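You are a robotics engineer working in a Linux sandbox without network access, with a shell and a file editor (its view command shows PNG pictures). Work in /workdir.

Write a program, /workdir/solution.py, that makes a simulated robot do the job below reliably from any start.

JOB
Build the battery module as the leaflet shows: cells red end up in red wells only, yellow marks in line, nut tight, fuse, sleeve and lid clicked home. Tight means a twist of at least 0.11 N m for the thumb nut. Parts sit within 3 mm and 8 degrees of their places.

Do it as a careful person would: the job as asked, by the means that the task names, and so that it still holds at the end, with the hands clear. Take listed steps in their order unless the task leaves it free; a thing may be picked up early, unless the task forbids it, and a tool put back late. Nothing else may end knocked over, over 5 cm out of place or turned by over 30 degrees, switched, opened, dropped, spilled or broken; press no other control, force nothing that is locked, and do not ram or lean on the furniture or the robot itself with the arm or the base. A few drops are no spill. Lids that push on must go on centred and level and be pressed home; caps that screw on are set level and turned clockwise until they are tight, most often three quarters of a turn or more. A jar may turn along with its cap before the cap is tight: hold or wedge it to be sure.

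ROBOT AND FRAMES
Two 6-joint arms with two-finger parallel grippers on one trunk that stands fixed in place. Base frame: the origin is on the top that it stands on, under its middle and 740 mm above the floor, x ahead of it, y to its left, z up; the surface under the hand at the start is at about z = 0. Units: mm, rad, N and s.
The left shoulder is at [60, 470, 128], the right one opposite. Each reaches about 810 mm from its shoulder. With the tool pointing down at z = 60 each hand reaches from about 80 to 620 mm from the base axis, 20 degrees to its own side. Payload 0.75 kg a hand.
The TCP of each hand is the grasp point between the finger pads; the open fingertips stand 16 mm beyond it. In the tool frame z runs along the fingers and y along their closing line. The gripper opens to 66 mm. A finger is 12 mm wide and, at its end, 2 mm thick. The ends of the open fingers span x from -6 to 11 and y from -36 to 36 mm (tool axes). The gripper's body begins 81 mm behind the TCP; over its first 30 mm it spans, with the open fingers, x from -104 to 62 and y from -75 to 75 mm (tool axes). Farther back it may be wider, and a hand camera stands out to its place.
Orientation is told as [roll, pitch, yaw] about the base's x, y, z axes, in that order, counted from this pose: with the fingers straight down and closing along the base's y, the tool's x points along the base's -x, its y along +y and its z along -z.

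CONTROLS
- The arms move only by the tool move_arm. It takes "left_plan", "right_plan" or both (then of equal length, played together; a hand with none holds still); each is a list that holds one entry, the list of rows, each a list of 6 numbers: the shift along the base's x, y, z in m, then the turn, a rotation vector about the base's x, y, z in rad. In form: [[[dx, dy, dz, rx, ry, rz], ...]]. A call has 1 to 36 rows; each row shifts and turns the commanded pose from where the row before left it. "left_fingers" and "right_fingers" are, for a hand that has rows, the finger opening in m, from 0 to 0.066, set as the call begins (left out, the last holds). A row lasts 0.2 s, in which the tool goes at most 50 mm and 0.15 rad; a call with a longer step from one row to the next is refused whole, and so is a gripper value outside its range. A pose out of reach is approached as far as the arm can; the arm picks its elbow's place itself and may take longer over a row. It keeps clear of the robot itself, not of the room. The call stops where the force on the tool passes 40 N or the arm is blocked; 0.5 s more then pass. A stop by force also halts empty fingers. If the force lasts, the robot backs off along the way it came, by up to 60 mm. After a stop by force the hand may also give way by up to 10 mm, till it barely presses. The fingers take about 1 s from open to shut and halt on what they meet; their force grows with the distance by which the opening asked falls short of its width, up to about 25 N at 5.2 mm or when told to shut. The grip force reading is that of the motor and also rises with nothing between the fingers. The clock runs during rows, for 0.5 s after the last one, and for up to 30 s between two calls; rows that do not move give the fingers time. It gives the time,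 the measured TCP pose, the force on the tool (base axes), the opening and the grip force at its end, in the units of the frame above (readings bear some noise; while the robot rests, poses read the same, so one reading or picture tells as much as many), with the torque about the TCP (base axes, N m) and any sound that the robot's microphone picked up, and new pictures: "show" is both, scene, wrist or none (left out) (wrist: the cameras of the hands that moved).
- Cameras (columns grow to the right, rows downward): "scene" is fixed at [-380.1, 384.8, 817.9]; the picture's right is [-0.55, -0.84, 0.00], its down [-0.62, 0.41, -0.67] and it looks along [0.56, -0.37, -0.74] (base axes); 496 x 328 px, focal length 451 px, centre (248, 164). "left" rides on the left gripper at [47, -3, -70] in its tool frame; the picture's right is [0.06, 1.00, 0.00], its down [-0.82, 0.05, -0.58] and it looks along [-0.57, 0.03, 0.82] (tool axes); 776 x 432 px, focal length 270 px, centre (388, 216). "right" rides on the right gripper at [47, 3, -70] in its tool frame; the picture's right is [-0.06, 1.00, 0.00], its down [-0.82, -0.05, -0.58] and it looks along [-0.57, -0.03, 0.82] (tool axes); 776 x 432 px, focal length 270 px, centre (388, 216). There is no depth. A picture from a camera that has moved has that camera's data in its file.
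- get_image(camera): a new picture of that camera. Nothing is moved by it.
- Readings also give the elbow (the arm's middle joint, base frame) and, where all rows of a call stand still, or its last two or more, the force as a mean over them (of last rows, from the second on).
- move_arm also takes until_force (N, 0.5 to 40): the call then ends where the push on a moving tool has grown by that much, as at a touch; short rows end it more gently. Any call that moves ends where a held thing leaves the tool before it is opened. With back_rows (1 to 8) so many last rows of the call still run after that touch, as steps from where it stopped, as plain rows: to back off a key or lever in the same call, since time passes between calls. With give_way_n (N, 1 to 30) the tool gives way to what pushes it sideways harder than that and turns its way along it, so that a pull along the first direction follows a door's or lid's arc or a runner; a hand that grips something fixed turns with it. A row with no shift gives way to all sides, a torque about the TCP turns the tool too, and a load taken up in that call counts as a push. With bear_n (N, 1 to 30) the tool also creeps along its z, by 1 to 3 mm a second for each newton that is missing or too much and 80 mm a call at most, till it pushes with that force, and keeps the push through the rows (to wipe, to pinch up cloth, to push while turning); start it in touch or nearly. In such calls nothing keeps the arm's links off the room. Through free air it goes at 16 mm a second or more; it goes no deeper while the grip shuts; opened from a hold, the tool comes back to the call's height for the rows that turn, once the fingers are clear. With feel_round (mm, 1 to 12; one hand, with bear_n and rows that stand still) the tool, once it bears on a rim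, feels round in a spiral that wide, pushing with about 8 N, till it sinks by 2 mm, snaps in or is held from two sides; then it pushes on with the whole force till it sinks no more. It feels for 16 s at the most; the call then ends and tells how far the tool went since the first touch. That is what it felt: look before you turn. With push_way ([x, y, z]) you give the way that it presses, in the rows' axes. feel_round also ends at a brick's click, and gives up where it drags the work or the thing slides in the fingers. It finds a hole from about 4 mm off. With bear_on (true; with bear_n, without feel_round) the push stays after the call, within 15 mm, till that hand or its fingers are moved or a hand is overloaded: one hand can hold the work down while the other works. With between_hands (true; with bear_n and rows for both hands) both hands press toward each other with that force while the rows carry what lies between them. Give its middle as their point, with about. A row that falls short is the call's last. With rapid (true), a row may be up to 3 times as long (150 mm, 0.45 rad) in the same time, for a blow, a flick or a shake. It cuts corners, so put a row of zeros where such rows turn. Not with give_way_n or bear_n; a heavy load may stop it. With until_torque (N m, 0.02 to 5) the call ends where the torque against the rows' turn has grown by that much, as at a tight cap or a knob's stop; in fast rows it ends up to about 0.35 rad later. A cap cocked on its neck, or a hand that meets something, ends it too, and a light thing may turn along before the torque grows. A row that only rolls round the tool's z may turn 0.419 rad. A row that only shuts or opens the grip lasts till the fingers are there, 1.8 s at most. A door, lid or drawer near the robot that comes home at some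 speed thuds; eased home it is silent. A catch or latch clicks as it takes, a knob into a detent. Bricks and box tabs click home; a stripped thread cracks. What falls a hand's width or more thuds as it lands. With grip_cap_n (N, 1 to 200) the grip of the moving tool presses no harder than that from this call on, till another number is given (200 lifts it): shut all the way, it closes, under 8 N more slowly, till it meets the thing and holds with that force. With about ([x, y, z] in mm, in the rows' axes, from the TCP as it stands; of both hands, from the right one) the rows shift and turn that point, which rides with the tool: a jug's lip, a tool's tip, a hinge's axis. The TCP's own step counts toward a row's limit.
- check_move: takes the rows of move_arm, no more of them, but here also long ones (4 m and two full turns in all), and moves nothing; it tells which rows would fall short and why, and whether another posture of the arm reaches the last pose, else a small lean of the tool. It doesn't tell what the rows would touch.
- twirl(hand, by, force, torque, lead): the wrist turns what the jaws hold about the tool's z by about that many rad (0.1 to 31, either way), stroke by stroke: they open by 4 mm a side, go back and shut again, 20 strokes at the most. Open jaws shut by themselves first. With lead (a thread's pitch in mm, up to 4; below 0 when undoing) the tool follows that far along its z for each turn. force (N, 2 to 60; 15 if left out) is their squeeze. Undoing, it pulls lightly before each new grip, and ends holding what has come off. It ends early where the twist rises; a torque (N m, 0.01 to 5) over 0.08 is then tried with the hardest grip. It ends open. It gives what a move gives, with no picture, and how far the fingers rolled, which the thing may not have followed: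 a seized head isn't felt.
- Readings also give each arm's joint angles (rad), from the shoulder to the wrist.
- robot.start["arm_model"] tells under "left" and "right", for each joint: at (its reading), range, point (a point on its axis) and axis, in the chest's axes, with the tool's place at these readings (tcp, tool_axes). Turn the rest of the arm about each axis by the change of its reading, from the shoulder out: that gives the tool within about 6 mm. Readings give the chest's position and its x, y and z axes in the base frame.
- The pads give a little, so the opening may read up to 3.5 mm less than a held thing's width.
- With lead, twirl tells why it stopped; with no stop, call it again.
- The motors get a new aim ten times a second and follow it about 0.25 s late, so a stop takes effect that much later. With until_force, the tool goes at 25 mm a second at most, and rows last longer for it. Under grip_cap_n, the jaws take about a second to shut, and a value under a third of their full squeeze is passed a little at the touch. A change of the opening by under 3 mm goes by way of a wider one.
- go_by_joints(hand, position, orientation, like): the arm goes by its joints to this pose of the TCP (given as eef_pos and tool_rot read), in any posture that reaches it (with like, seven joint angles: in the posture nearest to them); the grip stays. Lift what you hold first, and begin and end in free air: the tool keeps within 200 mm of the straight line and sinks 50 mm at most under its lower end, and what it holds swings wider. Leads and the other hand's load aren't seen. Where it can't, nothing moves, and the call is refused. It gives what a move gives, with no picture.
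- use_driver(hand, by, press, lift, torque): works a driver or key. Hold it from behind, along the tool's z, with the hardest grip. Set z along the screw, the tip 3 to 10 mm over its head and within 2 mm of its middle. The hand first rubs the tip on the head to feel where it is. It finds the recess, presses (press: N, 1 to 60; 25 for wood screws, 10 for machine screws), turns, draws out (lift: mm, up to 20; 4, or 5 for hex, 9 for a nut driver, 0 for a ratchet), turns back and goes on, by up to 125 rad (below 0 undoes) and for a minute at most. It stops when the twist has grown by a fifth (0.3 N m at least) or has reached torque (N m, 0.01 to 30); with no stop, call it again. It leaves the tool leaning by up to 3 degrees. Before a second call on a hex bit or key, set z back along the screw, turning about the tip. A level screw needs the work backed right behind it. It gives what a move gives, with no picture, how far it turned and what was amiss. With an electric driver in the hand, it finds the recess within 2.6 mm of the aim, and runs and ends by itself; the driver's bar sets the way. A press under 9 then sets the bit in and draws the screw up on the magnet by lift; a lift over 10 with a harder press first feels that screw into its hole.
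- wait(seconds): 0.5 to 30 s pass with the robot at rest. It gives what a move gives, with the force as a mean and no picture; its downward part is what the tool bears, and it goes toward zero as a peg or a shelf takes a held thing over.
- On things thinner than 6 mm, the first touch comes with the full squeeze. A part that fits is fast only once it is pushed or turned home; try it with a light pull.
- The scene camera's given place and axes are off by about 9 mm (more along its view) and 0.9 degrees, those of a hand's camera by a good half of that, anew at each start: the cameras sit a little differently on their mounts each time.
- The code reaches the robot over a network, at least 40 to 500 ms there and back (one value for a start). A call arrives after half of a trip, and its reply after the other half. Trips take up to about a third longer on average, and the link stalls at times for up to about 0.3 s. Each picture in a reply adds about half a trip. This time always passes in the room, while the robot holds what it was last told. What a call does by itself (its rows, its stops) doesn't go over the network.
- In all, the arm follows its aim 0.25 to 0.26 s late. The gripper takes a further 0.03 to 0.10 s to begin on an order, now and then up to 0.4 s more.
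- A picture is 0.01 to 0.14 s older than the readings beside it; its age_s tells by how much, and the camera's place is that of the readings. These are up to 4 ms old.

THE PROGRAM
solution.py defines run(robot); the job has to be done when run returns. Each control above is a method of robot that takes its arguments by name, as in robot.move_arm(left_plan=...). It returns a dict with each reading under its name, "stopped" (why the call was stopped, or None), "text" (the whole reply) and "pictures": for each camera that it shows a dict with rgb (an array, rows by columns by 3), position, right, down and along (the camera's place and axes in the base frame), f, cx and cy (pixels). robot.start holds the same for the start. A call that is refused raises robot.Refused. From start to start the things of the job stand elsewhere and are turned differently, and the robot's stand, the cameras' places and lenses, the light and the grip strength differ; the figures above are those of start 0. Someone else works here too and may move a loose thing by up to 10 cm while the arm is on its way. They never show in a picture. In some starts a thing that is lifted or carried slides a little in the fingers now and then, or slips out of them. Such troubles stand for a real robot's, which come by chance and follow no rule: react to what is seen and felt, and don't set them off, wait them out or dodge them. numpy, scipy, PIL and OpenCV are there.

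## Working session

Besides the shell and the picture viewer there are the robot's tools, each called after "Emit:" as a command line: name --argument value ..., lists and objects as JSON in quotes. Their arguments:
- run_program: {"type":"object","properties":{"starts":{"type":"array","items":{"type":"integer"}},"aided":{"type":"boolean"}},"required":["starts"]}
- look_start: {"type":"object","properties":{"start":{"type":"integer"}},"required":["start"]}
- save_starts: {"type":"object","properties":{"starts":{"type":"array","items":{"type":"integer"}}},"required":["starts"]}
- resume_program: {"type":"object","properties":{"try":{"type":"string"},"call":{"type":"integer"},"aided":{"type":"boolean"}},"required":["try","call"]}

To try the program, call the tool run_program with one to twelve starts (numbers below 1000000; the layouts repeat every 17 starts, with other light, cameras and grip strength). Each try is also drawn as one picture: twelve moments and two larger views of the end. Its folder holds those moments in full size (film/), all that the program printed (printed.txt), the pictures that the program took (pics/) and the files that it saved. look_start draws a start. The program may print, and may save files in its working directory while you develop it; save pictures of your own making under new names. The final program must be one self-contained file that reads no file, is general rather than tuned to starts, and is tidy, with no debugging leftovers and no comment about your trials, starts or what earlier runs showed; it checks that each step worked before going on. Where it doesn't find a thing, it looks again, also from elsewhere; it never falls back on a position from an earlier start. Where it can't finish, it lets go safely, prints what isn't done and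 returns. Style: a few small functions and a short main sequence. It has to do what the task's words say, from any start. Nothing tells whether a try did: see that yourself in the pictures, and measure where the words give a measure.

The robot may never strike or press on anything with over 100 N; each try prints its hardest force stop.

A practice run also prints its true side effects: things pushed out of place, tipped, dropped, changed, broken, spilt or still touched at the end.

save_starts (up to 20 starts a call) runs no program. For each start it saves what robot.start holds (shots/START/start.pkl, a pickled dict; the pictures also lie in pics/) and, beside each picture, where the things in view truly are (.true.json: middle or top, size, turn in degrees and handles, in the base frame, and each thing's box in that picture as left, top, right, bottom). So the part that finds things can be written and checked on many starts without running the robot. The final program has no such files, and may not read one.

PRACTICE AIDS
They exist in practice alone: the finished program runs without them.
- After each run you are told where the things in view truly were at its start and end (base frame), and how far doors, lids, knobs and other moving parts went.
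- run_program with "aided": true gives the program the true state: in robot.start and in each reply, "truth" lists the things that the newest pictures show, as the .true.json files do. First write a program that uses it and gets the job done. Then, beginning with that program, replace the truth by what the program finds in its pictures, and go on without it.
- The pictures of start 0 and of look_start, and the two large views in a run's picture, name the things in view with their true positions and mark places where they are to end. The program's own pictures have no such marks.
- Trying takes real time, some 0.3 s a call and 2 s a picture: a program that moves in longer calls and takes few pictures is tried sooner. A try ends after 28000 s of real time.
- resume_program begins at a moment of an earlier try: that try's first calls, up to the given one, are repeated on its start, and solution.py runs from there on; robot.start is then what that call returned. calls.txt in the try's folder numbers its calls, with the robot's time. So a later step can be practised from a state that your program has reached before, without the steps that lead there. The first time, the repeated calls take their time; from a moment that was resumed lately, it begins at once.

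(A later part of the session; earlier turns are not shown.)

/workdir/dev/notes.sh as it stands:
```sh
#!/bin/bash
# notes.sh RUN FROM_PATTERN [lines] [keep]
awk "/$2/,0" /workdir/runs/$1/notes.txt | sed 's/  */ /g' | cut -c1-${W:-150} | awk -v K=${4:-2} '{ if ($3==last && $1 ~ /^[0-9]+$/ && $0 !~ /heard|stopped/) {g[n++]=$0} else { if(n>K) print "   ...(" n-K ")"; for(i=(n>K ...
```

```bash
cd /workdir; cat src/10_geometry.py src/25_shapes.py src/30_vision.py
```

```text
"""Builds the battery module with two soft arms that are guided by their hand cameras.

Poses are 4 x 4 matrices in the base frame, in mm. A part's own frame stands on its
lowest point, turned as the part is to sit in the module.
"""
import collections
import contextlib
import copy
import functools
import itertools

import cv2
import numpy as np
from numpy.linalg import inv, norm
from scipy.optimize import least_squares
from scipy.spatial.distance import cdist
from scipy.spatial.transform import Rotation
from scipy.stats import qmc

UP = np.array([0.0, 0.0, 1.0])


class Trouble(Exception):
    """A step did not go as meant."""


# ---------------------------------------------------------------- poses

def shift(x=0.0, y=0.0, z=0.0):
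    return np.array([[1, 0, 0, x], [0, 1, 0, y], [0, 0, 1, z], [0, 0, 0, 1.0]])


def turn_x(angle):
    c, s = np.cos(angle), np.sin(angle)
    return np.array([[1, 0, 0, 0], [0, c, -s, 0], [0, s, c, 0], [0, 0, 0, 1]])


def turn_y(angle):
    c, s = np.cos(angle), np.sin(angle)
    return np.array([[c, 0, s, 0], [0, 1, 0, 0], [-s, 0, c, 0], [0, 0, 0, 1]])


def turn_z(angle):
    c, s = np.cos(angle), np.sin(angle)
    return np.array([[c, -s, 0, 0], [s, c, 0, 0], [0, 0, 1, 0], [0, 0, 0, 1]])


def pointing(yaw, lean=0.0):
    """A tool whose camera faces the way of yaw and whose fingers lean that way from straight down."""
    return turn_z(yaw) @ turn_y(np.pi - lean)


def carry(pose, points):
    return np.asarray(points, float) @ pose[:3, :3].T + pose[:3, 3]


def nudge(pose, step):
    """The pose after a shift and a turn (rotation vector) in its own axes."""
    change = shift(*step[:3])
    change[:3, :3] = cv2.Rodrigues(np.array(step[3:], float))[0]
    return pose @ change


def between(pose, other):
    """The nudge that leads from one pose to the other."""
    change = inv(pose) @ other
    return np.r_[change[:3, 3], Rotation.from_matrix(change[:3, :3]).as_rotvec()]


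def scatter(frame, reach, count=1500):
    """Moves that fill a range evenly; its reach is in mm and mrad of the frame's axes."""
    steps = np.zeros((count, 6))
    steps[:, np.nonzero(reach)[0]] = 2 * qmc.Halton(np.count_nonzero(reach), scramble=False).random(count) - 1
    steps *= reach * MILLI
    moves = np.tile(np.eye(4), (count, 1, 1))
    moves[:, :3, 3], moves[:, :3, :3] = steps[:, :3], Rotation.from_rotvec(steps[:, 3:]).as_matrix()
    return frame @ moves @ inv(frame)


def heading(vector):
    return np.arctan2(vector[1], vector[0])


def around(count):
    return np.arange(count) * 2 * np.pi / count


# ---------------------------------------------------------------- kinematics

UPPER_ARM, FOREARM, HAND, CRANK = 305.9, 300.0, 199.75, 0.1959
JOINT_LOW = np.array([-2.9, -1.5, 0.52, -2.6, 0.25, -2.92])
JOINT_HIGH = np.array([2.9, 1.15, 2.75, 2.6, 2.12, 2.92])
FRICTION_BAND = np.array([4.4, 11.2, 5.9, 2.0, 1.5, 4.0]) / 1000
MILLI = np.array([1, 1, 1, 1e-3, 1e-3, 1e-3])


def forward(q):
    """The tool's pose from the shoulder."""
    upper, fore = q[1] + CRANK, q[1] + q[2]
    wrist = shift(UPPER_ARM * np.sin(upper) + FOREARM * np.sin(fore), 0,
                  UPPER_ARM * np.cos(upper) + FOREARM * np.cos(fore))
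    return turn_z(q[0]) @ wrist @ turn_y(fore) @ turn_z(q[3]) @ turn_y(q[4]) @ turn_z(q[5]) @ shift(z=HAND)


def inverse(pose, least_bend=0.0):
    """The joint angles for a tool pose from the shoulder; a stretched arm where it is too far."""
    wrist = pose[:3, 3] - HAND * pose[:3, 2]
    bend = np.arccos(np.clip((wrist @ wrist - UPPER_ARM ** 2 - FOREARM ** 2) / (2 * UPPER_ARM * FOREARM), -1, 1))
    bend = max(bend, least_bend)
    upper = (np.arctan2(np.hypot(*wrist[:2]), wrist[2])
             - np.arctan2(FOREARM * np.sin(bend), UPPER_ARM + FOREARM * np.cos(bend)))
    hand = (turn_z(heading(wrist)) @ turn_y(upper + bend)).T @ pose
    return np.array([heading(wrist), upper - CRANK, bend + CRANK, heading(hand[:, 2]),
                     np.arccos(np.clip(hand[2, 2], -1, 1)), np.arctan2(hand[2, 1], -hand[2, 0])])


def sag(q):
    """How far the arm's weight bends the joints from their aim."""
    upper, fore = np.sin(q[1] + CRANK), np.sin(q[1] + q[2])
    out = (turn_y(q[1] + q[2]) @ turn_z(q[3]) @ turn_y(q[4]))[0, 2]
    return np.array([0, 26.5 * upper + 2.3 * fore + 7.6 * out, 13.4 * fore - 6.2 * out, 0, 4.5 * out, 0]) / 1000


# ---------------------------------------------------------------- shapes of the things

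def label_strip(paint, low, high):
    return [Block(paint, low, high, [(-43.2 * np.cos(angle), -43.2 * np.sin(angle)) for angle in half])
            for half in (np.linspace(-0.7, 0, 4), np.linspace(0, 0.7, 4))]


def fingers(opening):
    finger = Block('finger', -60, 12.8, [(-27, 7.6), (26.5, 7.6), (23.4, 37.3), (-27, 37.3)], (0, opening / 2),
                   [(-0.5, 0), (9.6, 0), (9.4, 1.8), (-0.5, 1.8)])
    return [finger] + placed([finger], np.diag([1.0, -1, 1, 1]))


WELLS = [(0.0, 0.0, 'red')] + [(24.7 * np.cos(angle), 24.7 * np.sin(angle), paint)
                               for paint, first in (('red', np.pi / 6), ('white', np.pi / 2))
                               for angle in first + around(3)]
PINS = [(-22, 0), (22, 0)]
SOCKET, THREAD = -27, 6
BOARD_OUTLINE = [(27.5, 26), (10, 37), (-10, 37), (-27.5, 26), (-27.5, -26), (-10, -37), (10, -37), (27.5, -26)]
CHIPS = [(-19, 14, 8, 6), (-8, 24, 6, 8), (8, 24, 10, 10), (19, 14, 8, 6), (-19, -14, 4, 8), (19, -14, 4, 8)]

JIG_SHAPE = [Block('grey steel', 0, 8, oblong(120, 130)), Block('blue', 8, 17.8, oblong(8.1, 23.8), (48, 0)),
             *[Block('blue', 8, 17.8, oblong(23.8, 8.1), (0, y)) for y in (-48, 48)],
             *[Block('blue', 8, 17.8, oblong(10.1, 8.2), (-49, y)) for y in (-9.7, 9.7)]]
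FOOT_SHAPE = [Rod('black', 8, 26, 43), Rod('black', 26, 32.5, 39), Block('yellow', 8, 24, oblong(8.2, 10.2), (-47, 0)),
              *[Rod(paint, 29, 53, 12.5, (x, y), bore=10.95) for x, y, paint in WELLS]]
CELL_SHAPE = [Rod('teal', 0.8, 68.7, 10.68), Rod('red teal', 60.4, 68.8, 10.7), Rod('teal red', 68, 69.9, 9.7),
              Rod('steel', 69, 70, 4.2), Rod('teal steel', 0, 2, 8.9)]
PLATE_SHAPE = [Rod('white', 10, 14, 38.3), Rod('white', 14, 30, 7), Rod('steel', 30, 50, 2.8),
               Block('yellow', 14, 14.2, oblong(6.8, 11.8), (-33.4, 0)),
               *[Rod('brass', 14, 41, 2.3, pin) for pin in PINS],
               *[Block('grey', 14, 14.2, oblong(32, 10), (0, y)) for y in (-20, 20)]]
PILLAR_SHAPE = [Rod('brass', 0, 16, 5.95)]
BOARD_SHAPE = [Block('black', 0, 6.4, BOARD_OUTLINE), Block('green', 6.4, 8, BOARD_OUTLINE),
               *[Block('black', 8, 8.5, oblong(length, width), (x, y)) for x, y, length, width in CHIPS],
               *[Rod('dark', 7, 8.01, 3.05, hole) for hole in PINS + [(0, 0)]],
               *[Block('white', 8, 15, oblong(2.5, 17.6), (x, SOCKET)) for x in (-8.55, 8.55)],
               *[Block('white', 8, 15, oblong(19.6, 2.5), (0, SOCKET + y)) for y in (-7.55, 7.55)]]
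NUT_SHAPE = [Rod('brass', 0, 8.5, 6.9), Rod('black', 8.5, 20, 12.35), Rod('dark', -0.01, 20.01, 3.1)]
FUSE_SHAPE = [Block('pink', 0, 24, oblong(13.7, 11.75)), Block('white', 23, 24.05, oblong(11.4, 9.35))]
SLEEVE_SHAPE = [Rod('black', 0, 135, 43, bore=40), Rod('dark', 0, 0.1, 40),
                *label_strip('white', 54, 94.5), *label_strip('blue', 94.5, 105)]
LID_SHAPE = [Rod('slate', 0, 7, 38.4), Rod('slate', 7, 9, 43), Rod('slate', 9, 15, 41.1),
             Block('slate bar', 14, 15.05, oblong(8, 67))]


# ---------------------------------------------------------------- seeing

Fit = collections.namedtuple('Fit', 'pose share count information')


def balance(rgb):
    """The gains that even out the picture's exposure and colour cast by the table's blue."""
    pixels = np.float32(rgb[::4, ::4]).reshape(-1, 3)
    red, green, blue = np.log(pixels + 1).T
    table = pixels[(green > 4.1) & (blue - red > 0.15) & (blue - red < 0.75) & (blue > green) & (green > red + 0.05)]
    return np.float32((110, 140, 165) / np.median(table, 0) if len(table) > 100 else 1)


def tint(colours):
    logs = np.log(np.asarray(colours, np.float32) + 15)
    return np.stack([logs[..., 0] - logs[..., 1], logs[..., 2] - logs[..., 1], 0.3 * logs.mean(-1)], -1)


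def likeness_table(shade, light):
    """For all tints, how well they go with a paint in any light and with some gloss on it."""
    tints, table = TINT_CORNER + TINT_STEP * np.indices(TINT_SIZE).reshape(3, -1).T, 0
    for gloss, mirrored in itertools.product((0, 0.1, 0.22, 0.36), ((130, 162, 188), (250, 250, 250))):
        known = tint((1 - gloss) * np.geomspace(shade, light, 7) + gloss * np.array(mirrored))
        gaps = (cdist(tints, known) / (0.08 + 0.08 * norm(known[:, :2], axis=1))).min(1)
        table = np.maximum(table, (1 - 1.5 * gloss) * np.exp(-0.5 * gaps ** 2))
    return table.reshape(TINT_SIZE)


TINT_CORNER, TINT_STEP, TINT_SIZE = np.float32([-1.4, -1.6, 0.8]), 0.04, (75, 65, 24)
LIKENESS = np.float32([likeness_table(*paint) for paint in PAINTS.values()])
MEAN_TINTS = tint(list(PAINTS.values())).mean(1)


def likeness(tints, paints):
    cells = np.clip((tints - TINT_CORNER) / TINT_STEP + 0.5, 0, np.float32(TINT_SIZE) - 1).astype(int)
    return LIKENESS[paints, cells[..., 0], cells[..., 1], cells[..., 2]]


def edge_likeness(sides, paints):
    """How well the tints on the two sides of places go with the edge between two paints."""
    paints = paints[:, :, None]
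    own, other = likeness(sides, paints), likeness(sides, paints[::-1])
    own = np.where(paints == 0, np.maximum(own, 0.7 * (1 - other)), own)
    first, second = MEAN_TINTS[paints]
    passage = ((sides[1] - sides[0]) * (second - first)).sum(-1) / (((second - first) ** 2).sum(-1) + 1e-3)
    return np.sqrt(own[0] * own[1]) * np.where(paints.min(0) == 0, 1, np.clip(3 * passage, 0, 1))


def sample(image, pixels):
    pixels = pixels.astype(np.float32)
    return cv2.remap(image, pixels[..., 0], pixels[..., 1], cv2.INTER_LINEAR, borderMode=cv2.BORDER_REPLICATE)


class View:
    """A picture of a hand camera, in which shapes are fitted to the edges that it shows."""

    def __init__(self, arm, picture):
        self.arm, self.q, self.opening = arm, arm.q, arm.opening
        self.rgb, self.gains, self.shown = np.uint8(picture['rgb']), balance(picture['rgb']), {}
        self.focal, self.centre = picture['f'], np.array([picture['cx'], picture['cy']]) - 0.5
        self.locate()

    def locate(self):
        """Takes the camera's place from what is now known of the arm."""
        self.tool = self.arm.tool_at(self.q)
        self.camera = self.tool @ self.arm.mount
        self.eye = self.camera[:3, 3]
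        self.fingers = placed(fingers(self.opening), self.tool)

    def colours(self, pixels):
        return sample(self.rgb, pixels) * self.gains

    def tints(self):
        return tint(cv2.blur(self.rgb, (3, 3)) * self.gains)

    def project(self, points):
        local = (np.asarray(points) - self.eye) @ self.camera[:3, :3]
        return local[..., :2] / np.maximum(local[..., 2:], 1) * self.focal + self.centre

    def rays(self, pixels):
        return np.c_[(pixels - self.centre) / self.focal, np.ones(len(pixels))] @ self.camera[:3, :3].T

    def frames(self, pixels):
        return (np.abs(pixels - self.centre) < self.centre - 3).all(-1)

    def outline(self, solids, others):
        """The solids' visible edges: points, their normals in the picture and the paints on both sides."""
        points, ways = edges_of(solids, self.eye)
        pixels = self.project(points)
        normals = (self.project(points + 0.1 * ways) - pixels)[:, ::-1] * [1, -1]
        normals /= norm(normals, axis=1, keepdims=True) + 1e-9
        across = np.vstack([pixels + step * normals for step in (-1.6, -0.4, 0.4, 1.6)])
        depths, paints = (each.reshape(4, -1) for each in cast(solids + others, self.eye, self.rays(across)))
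        depth = (points - self.eye) @ self.camera[:3, 2]
        clear = (paints[1] != paints[2]) & (paints[0] == paints[1]) & (paints[2] == paints[3])
        clear &= (paints != PAINT['finger']).all(0) | (not others)
        shown = clear & (depths[1:3].max(0) > depth - 0.7) & (depths[1:3].min(0) > depth - 6) & self.frames(pixels)
        return points[shown], normals[shown], paints[1:3, shown]

    def trace(self, pixels, normals, paints, reach):
        """Where the picture passes from one paint to the other near each pixel, and whether it does."""
        steps = np.arange(-reach - 2, reach + 2.1, 0.5)
        line = pixels[:, None] + steps[:, None] * normals[:, None]
        colours = sum(self.colours(line + k * (normals[:, ::-1] * [1, -1])[:, None]) for k in (-1, 0, 1)) / 3
        tints = tint(colours)
        alike = edge_likeness(np.array([tints[:, :-8], tints[:, 8:]]), paints)
        slope = norm(colours[:, 5:-3] - colours[:, 3:-5], axis=2)
        contrast = slope / np.sqrt(4 * colours[:, 4:-4].mean(2) + 4)
        peak = (slope[:, 1:-1] >= slope[:, 2:]) & (slope[:, 1:-1] > slope[:, :-2])
        score = peak * (np.sqrt(contrast) * alike * (contrast > 0.35))[:, 1:-1]
        best, rows = score.argmax(1), np.arange(len(pixels))
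        before, at, after = (slope[rows, best + k] for k in range(3))
        offsets = steps[5 + best] + 0.25 * (before - after) / np.minimum(before - 2 * at + after, -1e-6)
        found = score[rows, best] > 0.15
        return pixels + (found * offsets)[:, None] * normals, found

    def match(self, shape, pose, others, reach):
        """The shape's edge points in its own frame, their normals, and where and whether they are seen."""
        points, normals, paints = self.outline(placed(shape, pose), self.fingers + list(others))
        if not len(points):
            return points, normals, normals, np.zeros(0, bool)
        return (carry(inv(pose), points), normals, *self.trace(self.project(points), normals, paints, reach))

    def misses(self, pose, points, normals, targets, found):
        """By how many pixels the edges miss their targets, and how a nudge of the pose changes that."""
        seen = inv(self.camera) @ pose
        local = carry(seen, points)
        pulls = np.c_[normals, -(normals * local[:, :2]).sum(1) / local[:, 2]] * self.focal / local[:, 2:] @ seen[:3, :3]
        return ((targets - self.project(carry(pose, points))) * normals).sum(1), np.c_[pulls, np.cross(points, pulls)], found

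    def scores(self, solids, moves, others, blur):
        """How well the solids' edges match the picture after each of the moves, give or take blur pixels."""
        points, normals, paints = self.outline(solids, self.fingers + list(others))
        if len(points) < 6:
            return np.zeros(len(moves))
        some = np.linspace(0, len(points) - 1, min(len(points), 64)).astype(int)
        points, aside = points[some], normals[some] @ self.camera[:3, :2].T
        aside *= (points - self.eye) @ self.camera[:3, 2:3] * blur / self.focal
        spots = self.project(np.inner([points - aside, points + aside], moves[:, :3, :3]) + moves[:, :3, 3])
        sides = tint([self.colours(side) for side in spots])
        return np.where(self.frames(spots[0]), edge_likeness(sides, paints[:, some]), 0.2).mean(0)

    def favours(self, solids, others):
        """How much better the picture goes with the solids than without them, from -1 to 1."""
        corners = np.clip(self.project(edges_of(solids, self.eye)[0]), 0, 2 * self.centre)
        pixels = corners.min(0) + np.ptp(corners, axis=0) * np.indices((40, 40)).reshape(2, -1).T / 39
        with_them, without = (cast(scene + self.fingers, self.eye, self.rays(pixels))[1] for scene in (solids + others, others))
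        tints = tint(self.colours(pixels[None])[0])
        return (likeness(tints, with_them) - likeness(tints, without)).sum() / ((with_them != without).sum() + 10)

    def steepness(self):
        """How steeply each pixel looks down; zero at the fingers and toward the horizon."""
        rows, columns = self.rgb.shape[:2]
        rays = self.rays(np.mgrid[1.5:rows:4, 1.5:columns:4][::-1].reshape(2, -1).T)
        down = -rays[:, 2] / norm(rays, axis=1) * (cast(self.fingers, self.eye, rays)[0] == FAR)
        down = cv2.erode(np.float32(down * (down > 0.4)).reshape(rows // 4, -1), np.ones((5, 5)))
        return cv2.resize(down, (columns, rows), interpolation=cv2.INTER_NEAREST)

    def showing(self, paint):
        """How well each pixel goes with the paint, weighted by its steepness."""
        if paint not in self.shown:
            self.shown = {paint: np.uint8(255 * likeness(self.tints(), PAINT[paint]) ** 2)}
        return self.shown[paint] * self.steepness / 255


def fit_shape(views, shape, guess, spread, others=(), reaches=(6, 3, 2, 2)):
    """The shape's pose; spread tells how far off the guess may be, in mm and mrad of its own axes."""
    pose, trust = guess, np.diag(1 / (spread * MILLI) ** 2)
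    for reach in reaches:
        matches = [view.match(shape, pose, others, reach) for view in views]
        for turn in range(5):
            misses, slopes, found = map(np.concatenate, zip(*(view.misses(pose, *match)
                                                             for view, match in zip(views, matches))))
            weights = found / (1 + (misses / max(0.6, reach / 2 / (1 + turn))) ** 2) ** 2
            information = slopes.T @ (weights[:, None] * slopes) + trust
            pull = slopes.T @ (weights * misses) - trust @ between(guess, pose)
            pose = nudge(pose, np.linalg.solve(information, pull))
    count = (found & (np.abs(misses) < 0.8 + 0.2 * len(views))).sum()
    return Fit(pose, count / (len(found) + 4), count, information)


def seek_shape(view, shape, guess, spread, moves, others=()):
    """The fit near the guess, or else a clearly better one after one of the moves."""
    near = fit_shape([view], shape, guess, spread, others)
    if near.share > 0.7:
        return near
    scores = view.scores(placed(shape, guess), moves, others, 2.5)
    fits = [fit_shape([view], shape, move @ guess, spread, others) for move in moves[np.argsort(-scores)[:3]]]
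    return max((fit for fit in fits if fit.share > near.share + 0.14 and fit.count > near.count),
               key=lambda fit: fit.share, default=near)
```

```bash
cd /workdir; cat src/40_arm.py src/45_ways.py src/55_bench.py src/80_handling.py
```

```text
# ---------------------------------------------------------------- the arms

def camera_pose(picture):
    pose = shift(*picture['position'])
    pose[:3, :3] = Rotation.from_matrix(np.c_[picture['right'], picture['down'], picture['along']]).as_matrix()
    return pose


class Arm:
    """One arm. It keeps the commanded pose (aim), the joints' slack, the errors of its readings,
    the part in its fingers (load) and that part's pose in the tool's frame (held)."""

    # camera mount, joint zeros and stand, in mm and mrad
    ERROR_SPREAD = np.array([5, 5, 10, 12, 12, 12, 40, 40, 40, 40, 40, 40, 30, 30, 3, 15, 15])

    def __init__(self, robot, hand):
        self.robot, self.hand, self.side = robot, hand, 1 if hand == 'left' else -1
        self.shoulder, self.home = shift(60, 470 * self.side, 128), shift(300, 450 * self.side, 250) @ pointing(0, 0.3)
        self.sightings, self.clicks, self.slack = [], 0, np.zeros(6)
        self.load = self.held = None
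        self.read(robot.start)
        self.given_mount = inv(self.shoulder @ forward(self.q)) @ camera_pose(robot.start['pictures'][hand])
        self.assume(np.zeros(17))
        self.aim = shift(*forward(self.q - sag(self.q))[:3, 3]) @ pointing(0)

    def assume(self, errors):
        self.errors, self.zeros = errors, errors[6:12] / 1000
        self.mount = nudge(self.given_mount, errors[:6] * MILLI)
        self.stand = nudge(self.shoulder, np.r_[errors[12:], 0] * MILLI)

    def tool_at(self, q):
        return self.stand @ forward(q + self.zeros)

    def joints_for(self, pose):
        return inverse(inv(self.stand) @ pose) - self.zeros

    def joints_near(self, pose):
        """The joint angles that bring the tool as near to the pose as their ranges allow."""
        return np.clip(inverse(inv(self.stand) @ pose, JOINT_LOW[2] + self.zeros[2] - CRANK - 0.05) - self.zeros,
                       JOINT_LOW - 0.05, JOINT_HIGH + 0.05)

    @property
    def tool(self):
        return self.tool_at(self.q)

    def note(self, view, fit, of_fingers=False):
        """Keeps a sighting of the foot, or of the own fingers, for the calibration."""
        doubt = 0.25 * inv(fit.information) + np.diag((MILLI * [0.3, 0.3, 0.3, 2, 2, 2]) ** 2)
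        self.sightings.append((None if of_fingers else view.q, inv(view.camera) @ fit.pose,
                               np.linalg.cholesky(inv(doubt)).T))

    def calibrate(self, foot):
        def misses(errors):
            self.assume(errors)
            return np.concatenate([errors / self.ERROR_SPREAD] + [
                weight @ between(np.eye(4) if q is None else inv(self.tool_at(q)) @ foot, self.mount @ seen)
                for q, seen, weight in self.sightings])

        self.assume(least_squares(misses, self.errors, loss='soft_l1', f_scale=2, ftol=1e-4,
                                  x_scale=self.ERROR_SPREAD).x)

    def listen(self, reply):
        self.clicks += any(sound in str(reply.get('heard')) for sound in ('snap', 'click'))
        return reply

    def read(self, reply):
        self.reply, self.opening = self.listen(reply), reply[f'{self.hand}_gripper_width']
        self.upthrust = reply[f'{self.hand}_wrist_force'][2]
        pose = shift(*reply[f'{self.hand}_eef_pos'])
        pose[:3, :3] = Rotation.from_euler('xyz', reply[f'{self.hand}_tool_rot']).as_matrix()
        self.q = inverse(inv(self.shoulder) @ pose @ pointing(0))
        self.twist = pose[:3, 2] @ reply[f'{self.hand}_ft_torque']

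    def send(self, aims, opening=None, **options):
        """Leads the commanded pose through the aims, in rows that are short enough."""
        rows, aim_before, q_before = [], inverse(self.aim), self.q
        for aim in aims:
            step = aim[:3, 3] - self.aim[:3, 3]
            turn = Rotation.from_matrix(aim[:3, :3] @ self.aim[:3, :3].T).as_rotvec()
            count = int(max(norm(step) / 48, norm(turn) / 0.145)) + 1
            step = np.round(step / count, 1)
            rows += [[*(step / 1000).tolist(), *(turn / count).tolist()]] * count
            self.aim = shift(*(self.aim[:3, 3] + count * step - aim[:3, 3])) @ aim
        if opening is not None:
            options[f'{self.hand}_fingers'] = float(np.clip(opening, 0, 66)) / 1000
        for first in range(0, len(rows), 36):
            self.read(self.robot.move_arm(**{f'{self.hand}_plan': [rows[first:first + 36]]}, **options))
            short = [key for key in self.reply if 'out of reach' in key]
            if self.reply['stopped'] or short:
                self.aim, self.slack = forward(self.q - sag(self.q)), np.zeros(6)
                raise Trouble(self.reply['stopped'] or short[0])
        asked, went = inverse(self.aim) - aim_before, self.q - q_before
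        self.slack = np.where((np.abs(went) > 1e-3) & (asked * went > 0), np.sign(went) * FRICTION_BAND,
                              np.clip(self.slack + asked - went, -FRICTION_BAND, FRICTION_BAND))

    def follow(self, path, **options):
        """Goes through the joint angles of the path, aiming off by the sag and the friction."""
        aims, slack = [], self.slack
        for before, q in zip([self.q, *path], path):
            slack = np.clip(slack + 3 * (q - before), -FRICTION_BAND, FRICTION_BAND)
            aims.append(forward(q - sag(q) + 0.8 * slack))
        self.send(aims + aims[-1:], **options)

    def line(self, start, end, pace=30):
        """Joint angles along a straight way of the tool."""
        step = between(start, end)
        count = int(max(norm(step[:3]), 300 * norm(step[3:])) / pace) + 1
        return [self.joints_near(nudge(start, step * (k + 1) / count)) for k in range(count)]

    def swing(self, start, end):
        """Joint angles along an even turn of all joints."""
        probes = [self.tool_at(q) for q in np.linspace(start, end, 6)]
        steps = [between(*pair) for pair in zip(probes, probes[1:])]
        count = int(5 * max(max(norm(step[:3]) / 36, norm(step[3:]) / 0.12) for step in steps)) + 1
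        return list(np.linspace(start, end, count + 1)[1:])

    def push(self, step, pace=4, **options):
        """Shifts the commanded pose, and leaves the tool to follow as far as it can."""
        step = (forward(self.joints_for(shift(*step) @ self.tool)) - forward(self.q))[:3, 3]
        count = int(norm(step) / pace) + 1
        aims = [shift(*(step * (k + 1) / count)) @ self.aim for k in range(count)]
        self.send(aims + aims[-1:], **options)

    def steer(self, wanted, **options):
        """Shifts the tool a little, aiming so much farther as the joints' slack will swallow."""
        tool, step = self.tool, np.array(wanted, float)
        rates = np.array([self.joints_for(shift(*axis) @ tool) - self.q for axis in np.eye(3)]).T
        levers = np.array([self.tool_at(self.q + each / 1000)[:3, 3] - tool[:3, 3] for each in np.eye(6)]).T * 1000
        for _ in range(60):
            wound = self.slack + rates @ step
            step += 0.6 * (wanted - levers @ (wound - np.clip(wound, -FRICTION_BAND, FRICTION_BAND)))
        self.push(step, **options)

    def roll(self, angle, **options):
        """Turns the last joint alone, to the angle or till it is stopped; gives the torque against a clockwise turn."""
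        *others, start = inverse(self.aim)
        angles = np.linspace(start, angle, int(abs(angle - start) / 0.14) + 2)[1:]
        with contextlib.suppress(Trouble):
            self.send([forward([*others, each]) for each in (*angles, angle, angle)], **options)
        return self.twist

    def wiggle(self, angle):
        """Turns the load to and fro about its own upright."""
        frame = shift(*(self.aim - forward(self.q))[:3, 3]) @ forward(self.q) @ self.held
        self.send([frame @ turn_z(angle * np.sin(phase)) @ inv(frame) @ self.aim for phase in around(24)[::-1]])

    def anchor(self):
        """Reckons the commanded pose afresh from where the tool hangs in free air."""
        self.aim = forward(self.q - sag(self.q) + 0.8 * self.slack)

    def grip(self, opening, **options):
        self.send([self.aim] * 2, opening, **options)

    def look(self):
        picture = self.listen(self.robot.get_image(camera=self.hand))['pictures'][self.hand]
        self.q = inverse(inv(self.shoulder) @ camera_pose(picture) @ inv(self.given_mount))
        return View(self, picture)


# ---------------------------------------------------------------- keeping clear

MAP_CORNER, MAP_STEP, MAP_SIZE = np.array([-250, -800]), 2, np.array([520, 800])
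MARGINS = np.array([1, 4, 9, 18])
HAND_BODY = np.array([(x, y, -76) for x in (-25, 0, 25) for y in np.linspace(-78, 78, 11)]
                     + [(x, y, -73) for x in (45, 64) for y in (-10, 10)]
                     + [(x, y, z) for x, z in ((-45, -88), (-65, -86), (-90, -86), (-112, -108)) for y in (-25, 0, 25)]
                     + [(x, y, z) for x in (-35, 35) for y in (-35, 35) for z in (-150, -190, -230)])
FINGER_LEVELS = np.array([0, 5, 10, 16, 24, 34, 46, 60, 74])
HAND_MARGINS = np.r_[[2] * len(HAND_BODY), np.tile(FINGER_LEVELS > 30, 12)]
TIP, FLIGHT_LEVEL = 16.0, 145


def hand_points(opening):
    """Points on the outside of the hand, in the tool's frame."""
    up = FINGER_LEVELS
    return np.vstack([HAND_BODY] + [np.c_[across, finger * (opening / 2 + thick), TIP - up]
                                    for across in (-5 - 0.3 * up, 1 + 0 * up, 8 + 0.25 * up)
                                    for finger in (-1, 1) for thick in (0 * up, np.maximum(2, 0.5 + 0.48 * up))])


def map_cells(points):
    return tuple(np.clip(np.rint((points[:, :2] - MAP_CORNER) / MAP_STEP), 0, MAP_SIZE - 1).astype(int).T)


def disc(radius):
    return cv2.getStructuringElement(cv2.MORPH_ELLIPSE, (int(radius // MAP_STEP * 2 + 1),) * 2)


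def stamp(heights, solids):
    """Raises the height map to the top of the solids."""
    corners = edges_of(solids, 1e5 * UP)[0]
    low, high = corners.min(0) // MAP_STEP * MAP_STEP, corners.max(0) + MAP_STEP
    spots = np.mgrid[low[0]:high[0]:MAP_STEP, low[1]:high[1]:MAP_STEP, 0:1].reshape(3, -1).T
    np.maximum.at(heights, map_cells(spots), 1e5 * (1 - cast(solids, 1e5 * UP, spots - 1e5 * UP)[0]))


class Room:
    """The heights of all that stands on the table, grown by each of the margins."""

    def __init__(self, heights):
        self.heights = np.array([cv2.dilate(heights, disc(margin)) + 0.7 * margin for margin in MARGINS])

    def overlap(self, points, margins):
        """By how much the points would have to rise to be clear."""
        return (self.heights[(margins, *map_cells(points))] - points[:, 2]).max()

    def route(self, arm, goal, body):
        """Joint angles that lead up, across above all loose things, and down to the goal."""
        options = []
        for level in range(170, 430, 20):
            up, down = (arm.line(end, shift(z=max(0, level - end[2, 3])) @ end) for end in (arm.tool, goal))
            across = arm.swing(up[-1], down[-1])
            swept = np.vstack([carry(arm.tool_at(q), body) for q in np.linspace(up[-1], down[-1], 2 * len(across) + 1)])
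            overlap = max(self.overlap(swept, 3), FLIGHT_LEVEL - swept[:, 2].min())
            options.append((overlap, [*up, *across, *down[-2::-1], arm.joints_near(goal)]))
            if overlap < 0:
                break
        return min(options, key=lambda option: option[0])[1]


# ---------------------------------------------------------------- what is known of the bench

def own_body():
    """A height map of the robot's post and the bases of its arms."""
    heights = np.zeros(MAP_SIZE, np.float32)
    stamp(heights, [Rod('black', 0, 110, 48), Rod('black', 0, 250, 34), Rod('black', 0, 600, 34, (-40, 0))])
    for y in (-470, 470):
        stamp(heights, [Rod('black', 0, height, radius, (60, y)) for height, radius in ((12, 100), (120, 89), (150, 62))])
    return heights


class Bench:
    """The arms, the loose and the built parts, maps of the table, and the tool poses of failed attempts."""

    def __init__(self, robot):
        self.arms = [Arm(robot, 'left'), Arm(robot, 'right')]
        self.loose, self.built, self.failed = [], [], []
        self.fixed, self.table, self.bare, self.jig = own_body(), None, None, None

    def other(self, arm):
        return self.arms[arm is self.arms[0]]

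    def room(self, without=None):
        """What the hand has to keep clear of while it handles a part; the table is no higher than that part is seen."""
        heights = self.fixed.copy()
        for part in self.loose + self.built:
            if part is not without:
                stamp(heights, part.solids)
        if without:
            heights[heights == 0] = min(edges_of(without.solids, 1e5 * UP)[0][:, 2].min(), 0)
        return Room(heights)

    @contextlib.contextmanager
    def attempting(self, *poses):
        """If what is done with these tool poses fails, they are shunned from then on."""
        self.failed += poses
        yield
        del self.failed[-len(poses):]

    def near(self, part):
        return solids_near([other for other in self.loose + self.built if other is not part], part.middle)

    def host(self, step):
        return next(part for part in self.built if part.kind is step.host)

    def missing(self, kind):
        """How many parts of the kind are neither built in nor found."""
        return sum(step.kind is kind for step in STEPS) - sum(part.kind is kind for part in self.built + self.loose)


# ---------------------------------------------------------------- handling

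# how far off a pose may be, in mm and mrad
ON_TABLE = np.array([6, 6, 3, 20, 20, 150])
PROPPED_UP = np.array([6, 6, 6, 150, 150, 150])
IN_HAND = np.array([2, 2, 2, 60, 60, 100])
SLIDING = np.array([6, 0, 11, 0, 200, 0])
SWINGING = np.array([6, 0, 11, 0, 1100, 0])
TOUCH, SHOWN = 7.5, 0.35


def travel(bench, arm, goal, **options):
    """Brings the tool to the goal, clear of all things."""
    nearest, leeway_near = arm.tool_at(arm.joints_near(goal)), [7, 7, 7, 0.05, 0.05, 0.05]
    if norm(between(goal, nearest) / leeway_near) > 7:
        raise Trouble('a pose is out of reach')
    body = hand_points(max(arm.opening, options.get('opening', 0)))
    if arm.load:
        body = np.vstack([body, carry(arm.held, edges_of(arm.load.kind.shape, 1e3 * UP)[0][::4])])
    arm.follow(bench.room(arm.load).route(arm, goal, body), **options)
    if arm.upthrust > 2 * TOUCH:
        raise Trouble('the hand has met something')
    if norm(between(arm.tool, nearest) / leeway_near) > 1:
        arm.anchor()
        arm.follow(arm.line(arm.tool, goal))


def park(bench, arm):
    if arm.tool[1, 3] * arm.side < 400 or arm.tool[2, 3] < 220:
        travel(bench, arm, arm.home)


def glide(arm, point, pace=3.0, steering=0.75, force=TOUCH):
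    """Goes down to the point, keeping above it, till the tool is there, is borne or a part clicks."""
    clicks = arm.clicks
    for _ in range(80):
        miss = point - arm.tool[:3, 3]
        if miss[2] > -0.7 or arm.upthrust > force or arm.clicks > clicks:
            break
        step = np.r_[steering * np.clip(miss[:2], -4, 4), max(miss[2], -pace)]
        arm.steer(step) if steering else arm.push(step)


def sight(bench, view, part, spread, moves=None, screens=()):
    """Corrects the part's pose by a picture, and tells which share of its edges the picture shows."""
    if moves is None:
        turning = not part.spins and part.kind is not SLEEVE
        moves = scatter(shift(*part.middle), 2 * spread * [1, 1, 0, 0, 0, turning], 600)
    others = bench.near(part) + list(screens)
    fit = seek_shape(view, part.kind.shape, part.pose, leeway(part.kind, part.pose, spread), moves, others)
    if fit.share > SHOWN:
        part.pose = fit.pose
    return fit.share


def shows(bench, view, part):
    """How plainly the view shows the part just there, and no higher; below zero where it speaks against that."""
    others = bench.near(part)
    return min(view.favours(part.solids, others), 0.15 - view.favours(placed(part.solids, shift(z=10)), others + part.solids))


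def sight_load(bench, arm, view):
    """Finds how the part sits in the fingers, in which it may have slid, and tells whether it is seen.

    Only the other arm can see the sleeve.
    """
    part, screens = arm.load, placed(fingers(arm.opening), arm.tool)
    if arm.opening < 1.2:
        raise Trouble(f'the {part.kind.name} has slipped out')
    part.pose, size = arm.tool @ arm.held, min(part.kind.middle / 15, 1)
    if part.kind is SLEEVE and view.arm is arm:
        return False
    for reach in (SLIDING, SWINGING):
        slides = shift(z=-6 * size) @ scatter(arm.tool @ shift(z=10), reach * np.repeat([size, 1], 3), 3000)
        share = sight(bench, view, part, IN_HAND, slides, screens)
        if share > SHOWN:
            break
    if part.kind is SLEEVE:
        turn_to_label([view], part)
        sight(bench, view, part, IN_HAND, slides[:3], screens)
    arm.held = inv(arm.tool) @ part.pose
    return share > SHOWN - 0.07


def recognise(bench, arm, part):
    """Makes sure by a close look that the part is there and the right way round; else forgets it."""
    view, spread = arm.look(), PROPPED_UP if part.kind is BOARD or 0.1 < abs(part.pose[2, 2]) < 0.99 else ON_TABLE
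    share = sight(bench, view, part, spread, screens=part.holder)
    twin = Part(part.kind, part.pose @ (overturned(70) if part.kind is CELL else turn_z(np.pi)))
    bench.loose.remove(part)
    if part.kind.name in (CELL.name, PLATE.name) and sight(bench, view, twin, spread / 3, screens=part.holder) > max(share, 0.5):
        bench.loose.append(twin)
        raise Trouble(f'the {part.kind.name} is the other way round')
    if share < part.kind.proof:
        bench.loose += find_parts(bench, [view], part.kind, False)
        raise Trouble(f'the {part.kind.name} is not where it was')
    bench.loose.append(part)


def take_hold(bench, plan):
    arm, grip, part = plan.arm, plan.grip, plan.part
    park(bench, bench.other(arm))
    travel(bench, arm, shift(z=45) @ part.pose @ grip.pose, opening=max(grip.opening, 50))
    recognise(bench, arm, part)
    if crowding(bench.room(part), part.pose @ grip.pose, grip.opening - 4, 12) == np.inf:
        raise Trouble(f'the {part.kind.name} is too close to something')
    arm.follow(arm.line(arm.tool, shift(z=22) @ part.pose @ grip.pose, 10), opening=grip.opening)
    sight(bench, arm.look(), part, ON_TABLE / 2, screens=part.holder)
    overlap = bench.room(part).overlap(carry(part.pose @ grip.pose, hand_points(grip.opening)), HAND_MARGINS)
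    glide(arm, (part.pose @ grip.pose)[:3, 3] + np.clip(overlap, 0, part.kind.middle / 7) * UP, 8)
    arm.grip(0)
    if abs(arm.opening + 1.2 - grip.width) > (1.6 if part.kind is SLEEVE and arm.opening < 2 else 4):
        arm.grip(grip.opening)
        raise Trouble(f'the {part.kind.name} is not in the fingers')
    arm.load, arm.held = part, inv(nudge(grip.pose, between(part.pose @ grip.pose, arm.tool) * [1, 0, 1, 0, 1, 1]))


def lift(bench, arm):
    arm.steer(25 * UP)
    sight_load(bench, arm, arm.look())


def ease(arm, force):
    """Lessens the tool's push on what bears it to that force."""
    for _ in range(20):
        if arm.upthrust > force:
            arm.push(max(2, arm.upthrust / 3.5) * UP)


def let_go(arm):
    """Takes the push off the held part, opens the fingers and draws them up."""
    ease(arm, 5)
    arm.load.pose, arm.load = arm.tool @ arm.held, None
    arm.grip(arm.opening + 7.5)
    arm.steer(25 * UP, pace=8)
    arm.push(25 * UP, 15, opening=66)


def put_down(bench, arm, rest):
    travel(bench, arm, shift(z=35) @ rest @ inv(arm.held))
    sight_load(bench, arm, arm.look())
    arm.follow(arm.line(arm.tool, shift(z=12) @ rest @ inv(arm.held), 6))
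    glide(arm, (rest @ inv(arm.held))[:3, 3] - 8 * UP, 2.5, 0.5)
    let_go(arm)


def free_hands(bench):
    """Puts down what the hands still hold after a trouble, and forgets what they have lost."""
    for arm in bench.arms:
        if arm.load:
            arm.grip(0)
        if arm.load and arm.opening < 1.2:
            bench.loose.remove(arm.load)
            arm.load = None
        if arm.load:
            lift(bench, arm)
            room = bench.room(arm.load)
            cost = effort(bench, room, arm, arm.opening + 7.5)
            poses = [rest @ turn for lying in (False, True) for rest in rests(bench, room, arm.load, lying)
                     for turn in arm.load.kind.turns if not lying or len(arm.load.kind.postures) > 1]
            rest = min(poses, key=lambda pose: cost(pose @ inv(arm.held)) + 5 * (abs(pose[2, 2]) < 0.5))
            with bench.attempting(rest @ inv(arm.held)):
                park(bench, bench.other(arm))
                put_down(bench, arm, rest)
```

```bash
cd /workdir/dev; W=190 ./notes.sh 027_start35 '== step 14' 70 1; cat debug.py | head -120
```

```text
== step 14 lid 729
PLAN 729 2.5 0s right lid build [ 384. -246. 23. 0. -15. 83.] [291. 48. 175. 0. -15. 90.]
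 730 l travel [299. 451.1 245. -0.3 -16.1 0.5] F [-3.9 -1. -5.9] w 66.0 
 731 r travel [ 386.6 -248.8 64.2 0.1 -14.8 83.7] F [-0.2 1. 3.8] w 49.8 
 v145 fit LID 0.59 n63 [ 383.7 -244.9 0.1 -0.2 -0.2 -6.6] d [-0.6 -1.6 -1.3 -3.7 -5.9 -3. ]
 733 r take_hold [ 385.6 -248.7 40.9 0.3 -14.8 84.3] F [1.6 0. 3.3] w 21.8 
 v146 fit LID 0.54 n52 [ 383.4 -245. 0.4 -0.1 -0.2 -6.4] d [-0.2 -0.2 0.3 1.6 -1. 4.1]
 735 r glide [ 385.4 -247.8 32.5 0.3 -14.8 84.1] F [ 1.8 -0.4 5. ] w 21.8 
 736 r glide [ 386.9 -246.4 31.9 -0.5 -15.4 84. ] F [ 0.4 -2.3 15.7] w 21.2 
 737 r grip [ 388. -245.7 32.3 -1.1 -15.7 84.1] F [ 0.6 -2. 12.9] w 0.0 
 738 r grip [ 388.4 -246.5 32.6 -1. -15.5 84.1] F [ 0.2 -0.5 -0.4] w 22.0 
TROUBLE 738 the lid is not in the fingers
PLAN 738 3.7 0s right lid build [ 384. -242. 22. 0. -15. -96.] [291. 48. 175. 0. -15. 90.]
 739 r travel [ 386.5 -242.6 90.8 0.6 -14.6 -96. ] F [ 0.9 -1.5 2.5] w 50.0 
 740 r travel [ 386.6 -242.6 65.1 0.7 -14.6 -96.1] F [1. 0.5 3.3] w 50.0 
 v147 fit LID 0.55 n56 [ 383.8 -240. -0.3 0.2 -0.6 4.5] d [ -0.2 5. -0.7 5.9 -5.7 191. ]
 742 r take_hold [ 386. -236.5 40.5 1. -14.3 -85.5] F [1. 0.4 2.6] w 22.0 
 v148 fit LID 0.48 n47 [ 383.8 -240.3 0.5 0.6 -0.4 5.2] d [-0.1 -0.3 0.8 7.5 2.3 11.9]
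 744 r glide [ 383.6 -237.2 32.8 1. -14.6 -84.8] F [2.2 0.1 3.4] w 22.0 
 745 r glide [ 383.9 -236.8 31.9 1.4 -14.3 -84.6] F [ 1.2 1.8 16.1] w 22.8 
 746 r grip [ 384.8 -236.2 32.1 1.8 -14.3 -84.5] F [-1.5 -0.1 14.7] w 0.0 
 747 r grip [ 384.7 -236. 32.5 1.7 -14.3 -84.6] F [-1.6 -1.9 0.8] w 22.0 
TROUBLE 747 the lid is not in the fingers
PLAN 747 5.7 0s right lid build [ 383. -238. 22. -0. 14. 95.] [291. 48. 175. -0. 15. -90.]
 748 r travel [ 386.3 -235.6 65.9 0. 14.1 95.7] F [1.6 1.6 3.8] w 50.0 
 749 r travel [ 386.5 -235.5 65.1 0. 14.1 95.7] F [1.4 1.2 3.7] w 50.0 
 v149 fit LID 0.58 n57 [ 394.1 -239.8 0.3 0.4 -0.4 23.1] d [ 10.3 -0.5 -0.3 -0.3 3.3 312.3]
 751 r take_hold [ 396.3 -238.2 42.6 -0.2 14.6 113.3] F [0.9 0.6 1.5] w 22.0 
 v150 fit LID 0.81 n71 [ 393.8 -239.8 0.7 0.2 -0.7 39.7] d [ -0.2 0.1 0.4 -1.2 -3.5 288.9]
 753 r glide [ 393.1 -236.9 35. 0. 14.5 113.8] F [1.2 0. 3.4] w 22.0 
   ...(1)
 755 r glide [ 391.3 -237.6 22.5 0. 14.5 114.2] F [-0.8 0.2 3.5] w 22.0 
 756 r grip [ 391.4 -237.9 22.3 0. 14.6 114.2] F [0.6 1. 3.6] w 7.0 
 757 r lift [ 391.8 -236.9 46.1 1.8 15.1 113.7] F [ 1.2 -0.9 -6.8] w 7.0 
 v151 fit LID 0.57 n40 [ 392.5 -240.7 24.7 2.3 1.9 39.3] d [ 1. 0.7 0.2 25.6 -61.2 29.8]
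 759 r travel [309.6 23.4 206.9 7.4 12.9 -81.3] F [ -6.6 -13.3 -4.7] w 7.0 
 760 r travel [ 292.7 46.6 205.2 1.1 17.4 -101.7] F [5.2 6. 3.5] w 7.0 
 v152 fit LID 0.54 n38 [ 295. 49.2 183.2 -1.5 1.6 -176. ] d [ 0.2 0.4 0. -23.2 -6.3 0.7]
 v152 fit JIG 0.00 n0 [290.4 50.3 0. 0. 0. -0.5] d [0. 0. 0. 0. 0. 0.]
 v152 fit SLEEVE 0.00 n0 [290.2 50.2 25.9 -0.1 -0.1 -0.3] d [0. 0. 0. 0. 0. 0.]
 762 r line_up [ 292.5 46.6 198.3 2.1 15.7 -101.3] F [ -6.3 -15.8 -5.1] w 7.0 
 v153 fit LID 0.56 n39 [ 294.1 47.5 177.2 -3.9 3.4 -177.9] d [ 0.3 0.8 0.6 -72.1 25.2 -36.2]
 v153 fit JIG 0.00 n0 [290.4 50.3 -0. -0. 0. -0.5] d [ 0. -0.1 -0. -0. 0. -0.1]
 v153 fit SLEEVE 0.00 n0 [290.2 50.2 25.9 -0.1 -0.1 -0.3] d [ 0. 0. 0. 0. 0. -0.]
 764 r line_up [ 292. 49.4 197.5 0.7 11.6 -101.2] F [ -6.6 -15. -6.3] w 7.0 
 v154 fit LID 0.54 n36 [ 292.9 48.8 177. -1. 1.4 -177. ] d [ 0. 0. 0.3 -13.9 2.8 6.3]
 v154 fit JIG 0.58 n7 [290.1 49.8 -0.1 -0. 0. -0.4] d [-0.4 -0.5 -0.1 -0.1 0. 0.4]
 v154 fit SLEEVE 0.00 n0 [289.9 49.7 25.9 -0.1 -0.1 -0.3] d [ 0. 0. 0. -0. -0. -0.]
 766 r line_up [ 292.7 48.8 199.1 0.9 10.8 -101.2] F [ -6.4 -17.2 -7.5] w 7.0 
 v155 fit LID 0.46 n31 [ 293.8 48.2 178.2 -0.1 1.5 -176.5] d [ 0. -0. 0. 1.5 2.2 8.7]
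 v155 fit JIG 0.69 n11 [290.1 50.1 -0. -0. -0. -0.3] d [-0.3 -0.3 -0. -0. -0.1 1.8]
 v155 fit SLEEVE 0.00 n0 [290. 49.9 25.9 -0.1 -0.1 -0.2] d [0. 0. 0. 0. 0. 0.]
 768 r glide [ 290.1 50.2 194. 0.9 10.6 -100.8] F [ 4.9 10.7 4.5] w 7.0 
 769 r glide [ 289.6 51. 186.6 0.8 10.2 -100.9] F [ 7.1 14.9 4.4] w 7.0 
 v156 fit LID 0.53 n36 [ 290.6 50.1 165.6 0.8 1.4 -176.3] d [-0. 0. -0.2 5.6 4.6 -1.6]
 v156 fit JIG 0.74 n17 [290.1 50. -0. -0. 0. -0.4] d [-0.4 -0.3 -0. -0. 0. 0.8]
 v156 fit SLEEVE 0.00 n0 [289.9 49.9 25.9 -0.1 -0.1 -0.3] d [ 0. 0. 0. -0. 0. -0.]
 771 r glide [ 289.5 51.4 183.3 0.8 10.2 -100.9] F [ 8.7 18.3 5.5] w 7.0 
   ...(12)
 784 r glide [ 289.8 50.2 176. 1.4 12.8 -101.1] F [ 2.8 4. 13.7] w 7.0 
 785 r glide [ 290. 50.4 175.4 1.4 13.1 -101. ] F [ 3.3 4.3 16.8] w 7.0 {'heard': 'snap, pop'}
 level 0.8 offset [0 0] miss [ 0.2 -0.4] True
 786 r ease [ 289.8 50. 175.3 1.4 12.9 -101. ] F [ -3.5 -10.9 6.8] w 7.0 
 787 r ease [ 289.6 49.5 175.1 1.4 12.8 -101. ] F [ -4.1 -11. 4. ] w 7.0 
 788 r grip [ 290.7 49.3 171.8 1.3 12.3 -101.1] F [ -3.5 -12. 2.5] w 13.6 
 789 r let_go [ 289.5 48.4 179.3 0.9 10.9 -101.2] F [ -6.2 -17. -5.9] w 14.0 
 790 r let_go [ 289.8 50.9 204.2 1. 10.5 -101. ] F [ -6.7 -17.7 -5.8] w 65.8 
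 v157 fit JIG 0.81 n22 [289.9 50.2 0. 0. 0. -0.4] d [-0.5 -0.2 0. 0.2 0. 0.7]
truth [([285.0, 50.0, 161.0], 79.0, 0, [153.0, 168.0])]
 792 r travel [ 302.7 -451.2 245.8 0.3 -16.9 0.5] F [4.7 2.8 5. ] w 65.8 

# ======== debug hooks
import pickle, time, traceback, sys
np.set_printoptions(suppress=True, precision=1, linewidth=170)
cv2.setNumThreads(1); LOG = []; MOVES = []; TAG = ['cal']; TRUTH = {}; STATES = []; BENCH = []
NAMES = {'battery cell': CELL, 'link plate': PLATE, 'contact pillar': PILLAR, 'control board': BOARD, 'thumb nut': NUT, 'pink fuse': FUSE, 'module sleeve': SLEEVE, 'module lid': LID}
def look_logged(self):
    reply = self.listen(self.robot.get_image(camera=self.hand))
    p = reply['pictures'][self.hand]
    self.q = inverse(inv(self.shoulder) @ camera_pose(p) @ inv(self.given_mount))
    view = View(self, p); view.number = len(LOG)
    if reply.get('heard'): say('  look heard', reply['heard'])
    LOG.append(dict(f=p['f'], mount=self.given_mount, tag=TAG[0], hand=self.hand, q=self.q, opening=self.opening, errors=self.errors.copy(), truth=reply.get('truth'), fits=[], call=CALLS[0],
                    parts=[(p.kind.name, p.pose) for p in BENCH[0].built + BENCH[0].loose]))
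    return view
Arm.look = look_logged
NOTES = open('notes.txt', 'w', buffering=1)
def say(*a): print(*a, file=NOTES)
_fit = seek_shape; _read = Arm.read; CALLS = [0]
def short(T): return np.r_[T[:3, 3], np.degrees(Rotation.from_matrix(T[:3, :3]).as_euler('xyz'))]
def caller(skip=('send', 'push', 'follow', 'read_logged', 'steer', 'fit_logged', 'sight', 'sight_load')):
    f = sys._getframe(1)
    while f.f_code.co_name in skip: f = f.f_back
    return f.f_code.co_name
def read_logged(self, reply):
    _read(self, reply); h = self.hand
    if not hasattr(self, 'stand'): return
    MOVES.append((CALLS[0], h, caller(), inverse(self.aim), self.q.copy(), self.slack.copy(), reply[h + '_wrist_force'], reply[h + '_ft_torque'], bool(reply['stopped'])))
    extra = {k: v for k, v in reply.items() if not k.startswith(('left_', 'right_', 'chest', 'left joints', 'right joints')) and k not in ('clock', 'text', 'pictures', 'truth', 'arm_model', 'stops so far') and v}
    say(f"  {CALLS[0]} {h[0]} {caller():10}", short(self.tool @ pointing(0)), 'F', np.array(reply[h + '_wrist_force']), 'w', self.opening, f'tw {self.twist:.2f}' * (caller() == 'roll'), extra or '')
def fit_logged(view, shape, guess, *a, **k):
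    views = [view]; f = _fit(view, shape, guess, *a, **k); name = next((k[:-6] for k, v in globals().items() if v is shape), 'other')
    if shape is not LANDMARK:
        LOG[views[0].number]['fits'].append((name, guess, f.pose, f.share))
        say(f"    v{views[0].number} fit {name} {f.share:.2f} n{f.count}", short(f.pose), 'd', between(guess, f.pose) / MILLI)
    return f
Arm.read = read_logged; seek_shape = fit_logged
class Enough(Exception): pass
class Counted:
    def __init__(self, robot): self._r = robot
    def __getattr__(self, k):
        v = getattr(self._r, k)
        if k in ('start', 'Refused'): return v
        def call(**kw):
            CALLS[0] += 1
            if CALLS[0] > BUDGET[0]: raise Enough()
            return v(**kw)
        return call
BUDGET = [1100]
def trouble_init(self, text): Exception.__init__(self, text); say('TROUBLE', CALLS[0], str(text)[:110])
Trouble.__init__ = trouble_init
_survey, _choose, _do_step, _run, _bench = survey, choose, do_step, run, Bench.__init__
def bench_init(self, robot): BENCH.append(self); _bench(self, robot)
Bench.__init__ = bench_init
def survey(bench, views, lost=None):
    t = time.time(); _survey(bench, views, lost)
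    say('SURVEY', f'v{views[0].number}..{len(LOG) - 1}', round(time.time() - t), 's', ' '.join(f"{p.kind.name.split()[-1][:3]}({p.middle[0]:.0f},{p.middle[1]:.0f},{p.middle[2]:.0f}" + (f"/{np.degrees(np.arccos(np.clip(p.pose[2, 2], -1, 1))):.0f}" if p.pose[2, 2] < .99 else '') + ')' for p in bench.loose))
def choose(bench, step):
    STATES.append(dict(call=CALLS[0], step=len(bench.built) - 2, arms=[dict(aim=a.aim, slack=a.slack, errors=a.errors, given_mount=a.given_mount) for a in bench.arms], table=cv2.imencode('.png', np.uint8(bench.table))[1], jig=bench.jig, failed=list(bench.failed), fixed=cv2.imencode('.png', np.uint16(bench.fixed))[1], bare=cv2.imencode('.png', bench.bare)[1], loose=[(p.kind.name, p.pose) for p in bench.loose], built=[(p.kind.name, p.pose) for p in bench.built]))
    t = time.time(); p = _choose(bench, step)
    say('PLAN', CALLS[0], f'{p.cost:.1f} {time.time() - t:.0f}s', p.arm.hand, p.part.kind.name, 'build' if p.step else 'RELAY', *(short(X @ p.grip.pose @ pointing(0)).round() for X in (p.part.pose, p.goal)))
    return p
def do_step(bench, step):
    TAG[0] = str(len(bench.built) - 2); say('== step', TAG[0], step.kind.name, CALLS[0]); BUDGET[0] = min(CALLS[0] + STEP_BUDGET, TOTAL_BUDGET); _do_step(bench, step)
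    say('truth', [(t['centre'], t['yaw'], t['tilt'], t['foot_top_z']) for t in LOG[-1]['truth'] or [] if NAMES.get(t['name']) is step.kind and norm(np.array(t['centre'][:2]) - bench.built[-1].pose[:2, 3]) < 14])
_lower, _shows = lower, shows
def lower(arm, step, seat, stop):
    ok = _lower(arm, step, seat, stop); f = sys._getframe(1).f_locals
    say('   level', round(arm.tool[2, 3] - seat[2], 1), 'offset', f['offset'][:2], 'miss', arm.tool[:2, 3] - seat[:2], ok); return ok
def shows(*a):
    value = _shows(*a); say('   shows', round(value, 2)); return value
STEP_BUDGET, TOTAL_BUDGET = 400, 1500
def run(robot):
    try: _run(Counted(robot))
    except Enough: print('call budget spent in step', TAG[0])
    except Exception: traceback.print_exc(file=sys.stdout)
    import resource; say('peak MB', resource.getrusage(0).ru_maxrss // 1024, 'cpu', round(time.process_time()))
    pickle.dump(dict(views=LOG, states=STATES, moves=MOVES, errors={a.hand: a.errors for a in BENCH[0].arms}), open('log.pkl', 'wb'))
```

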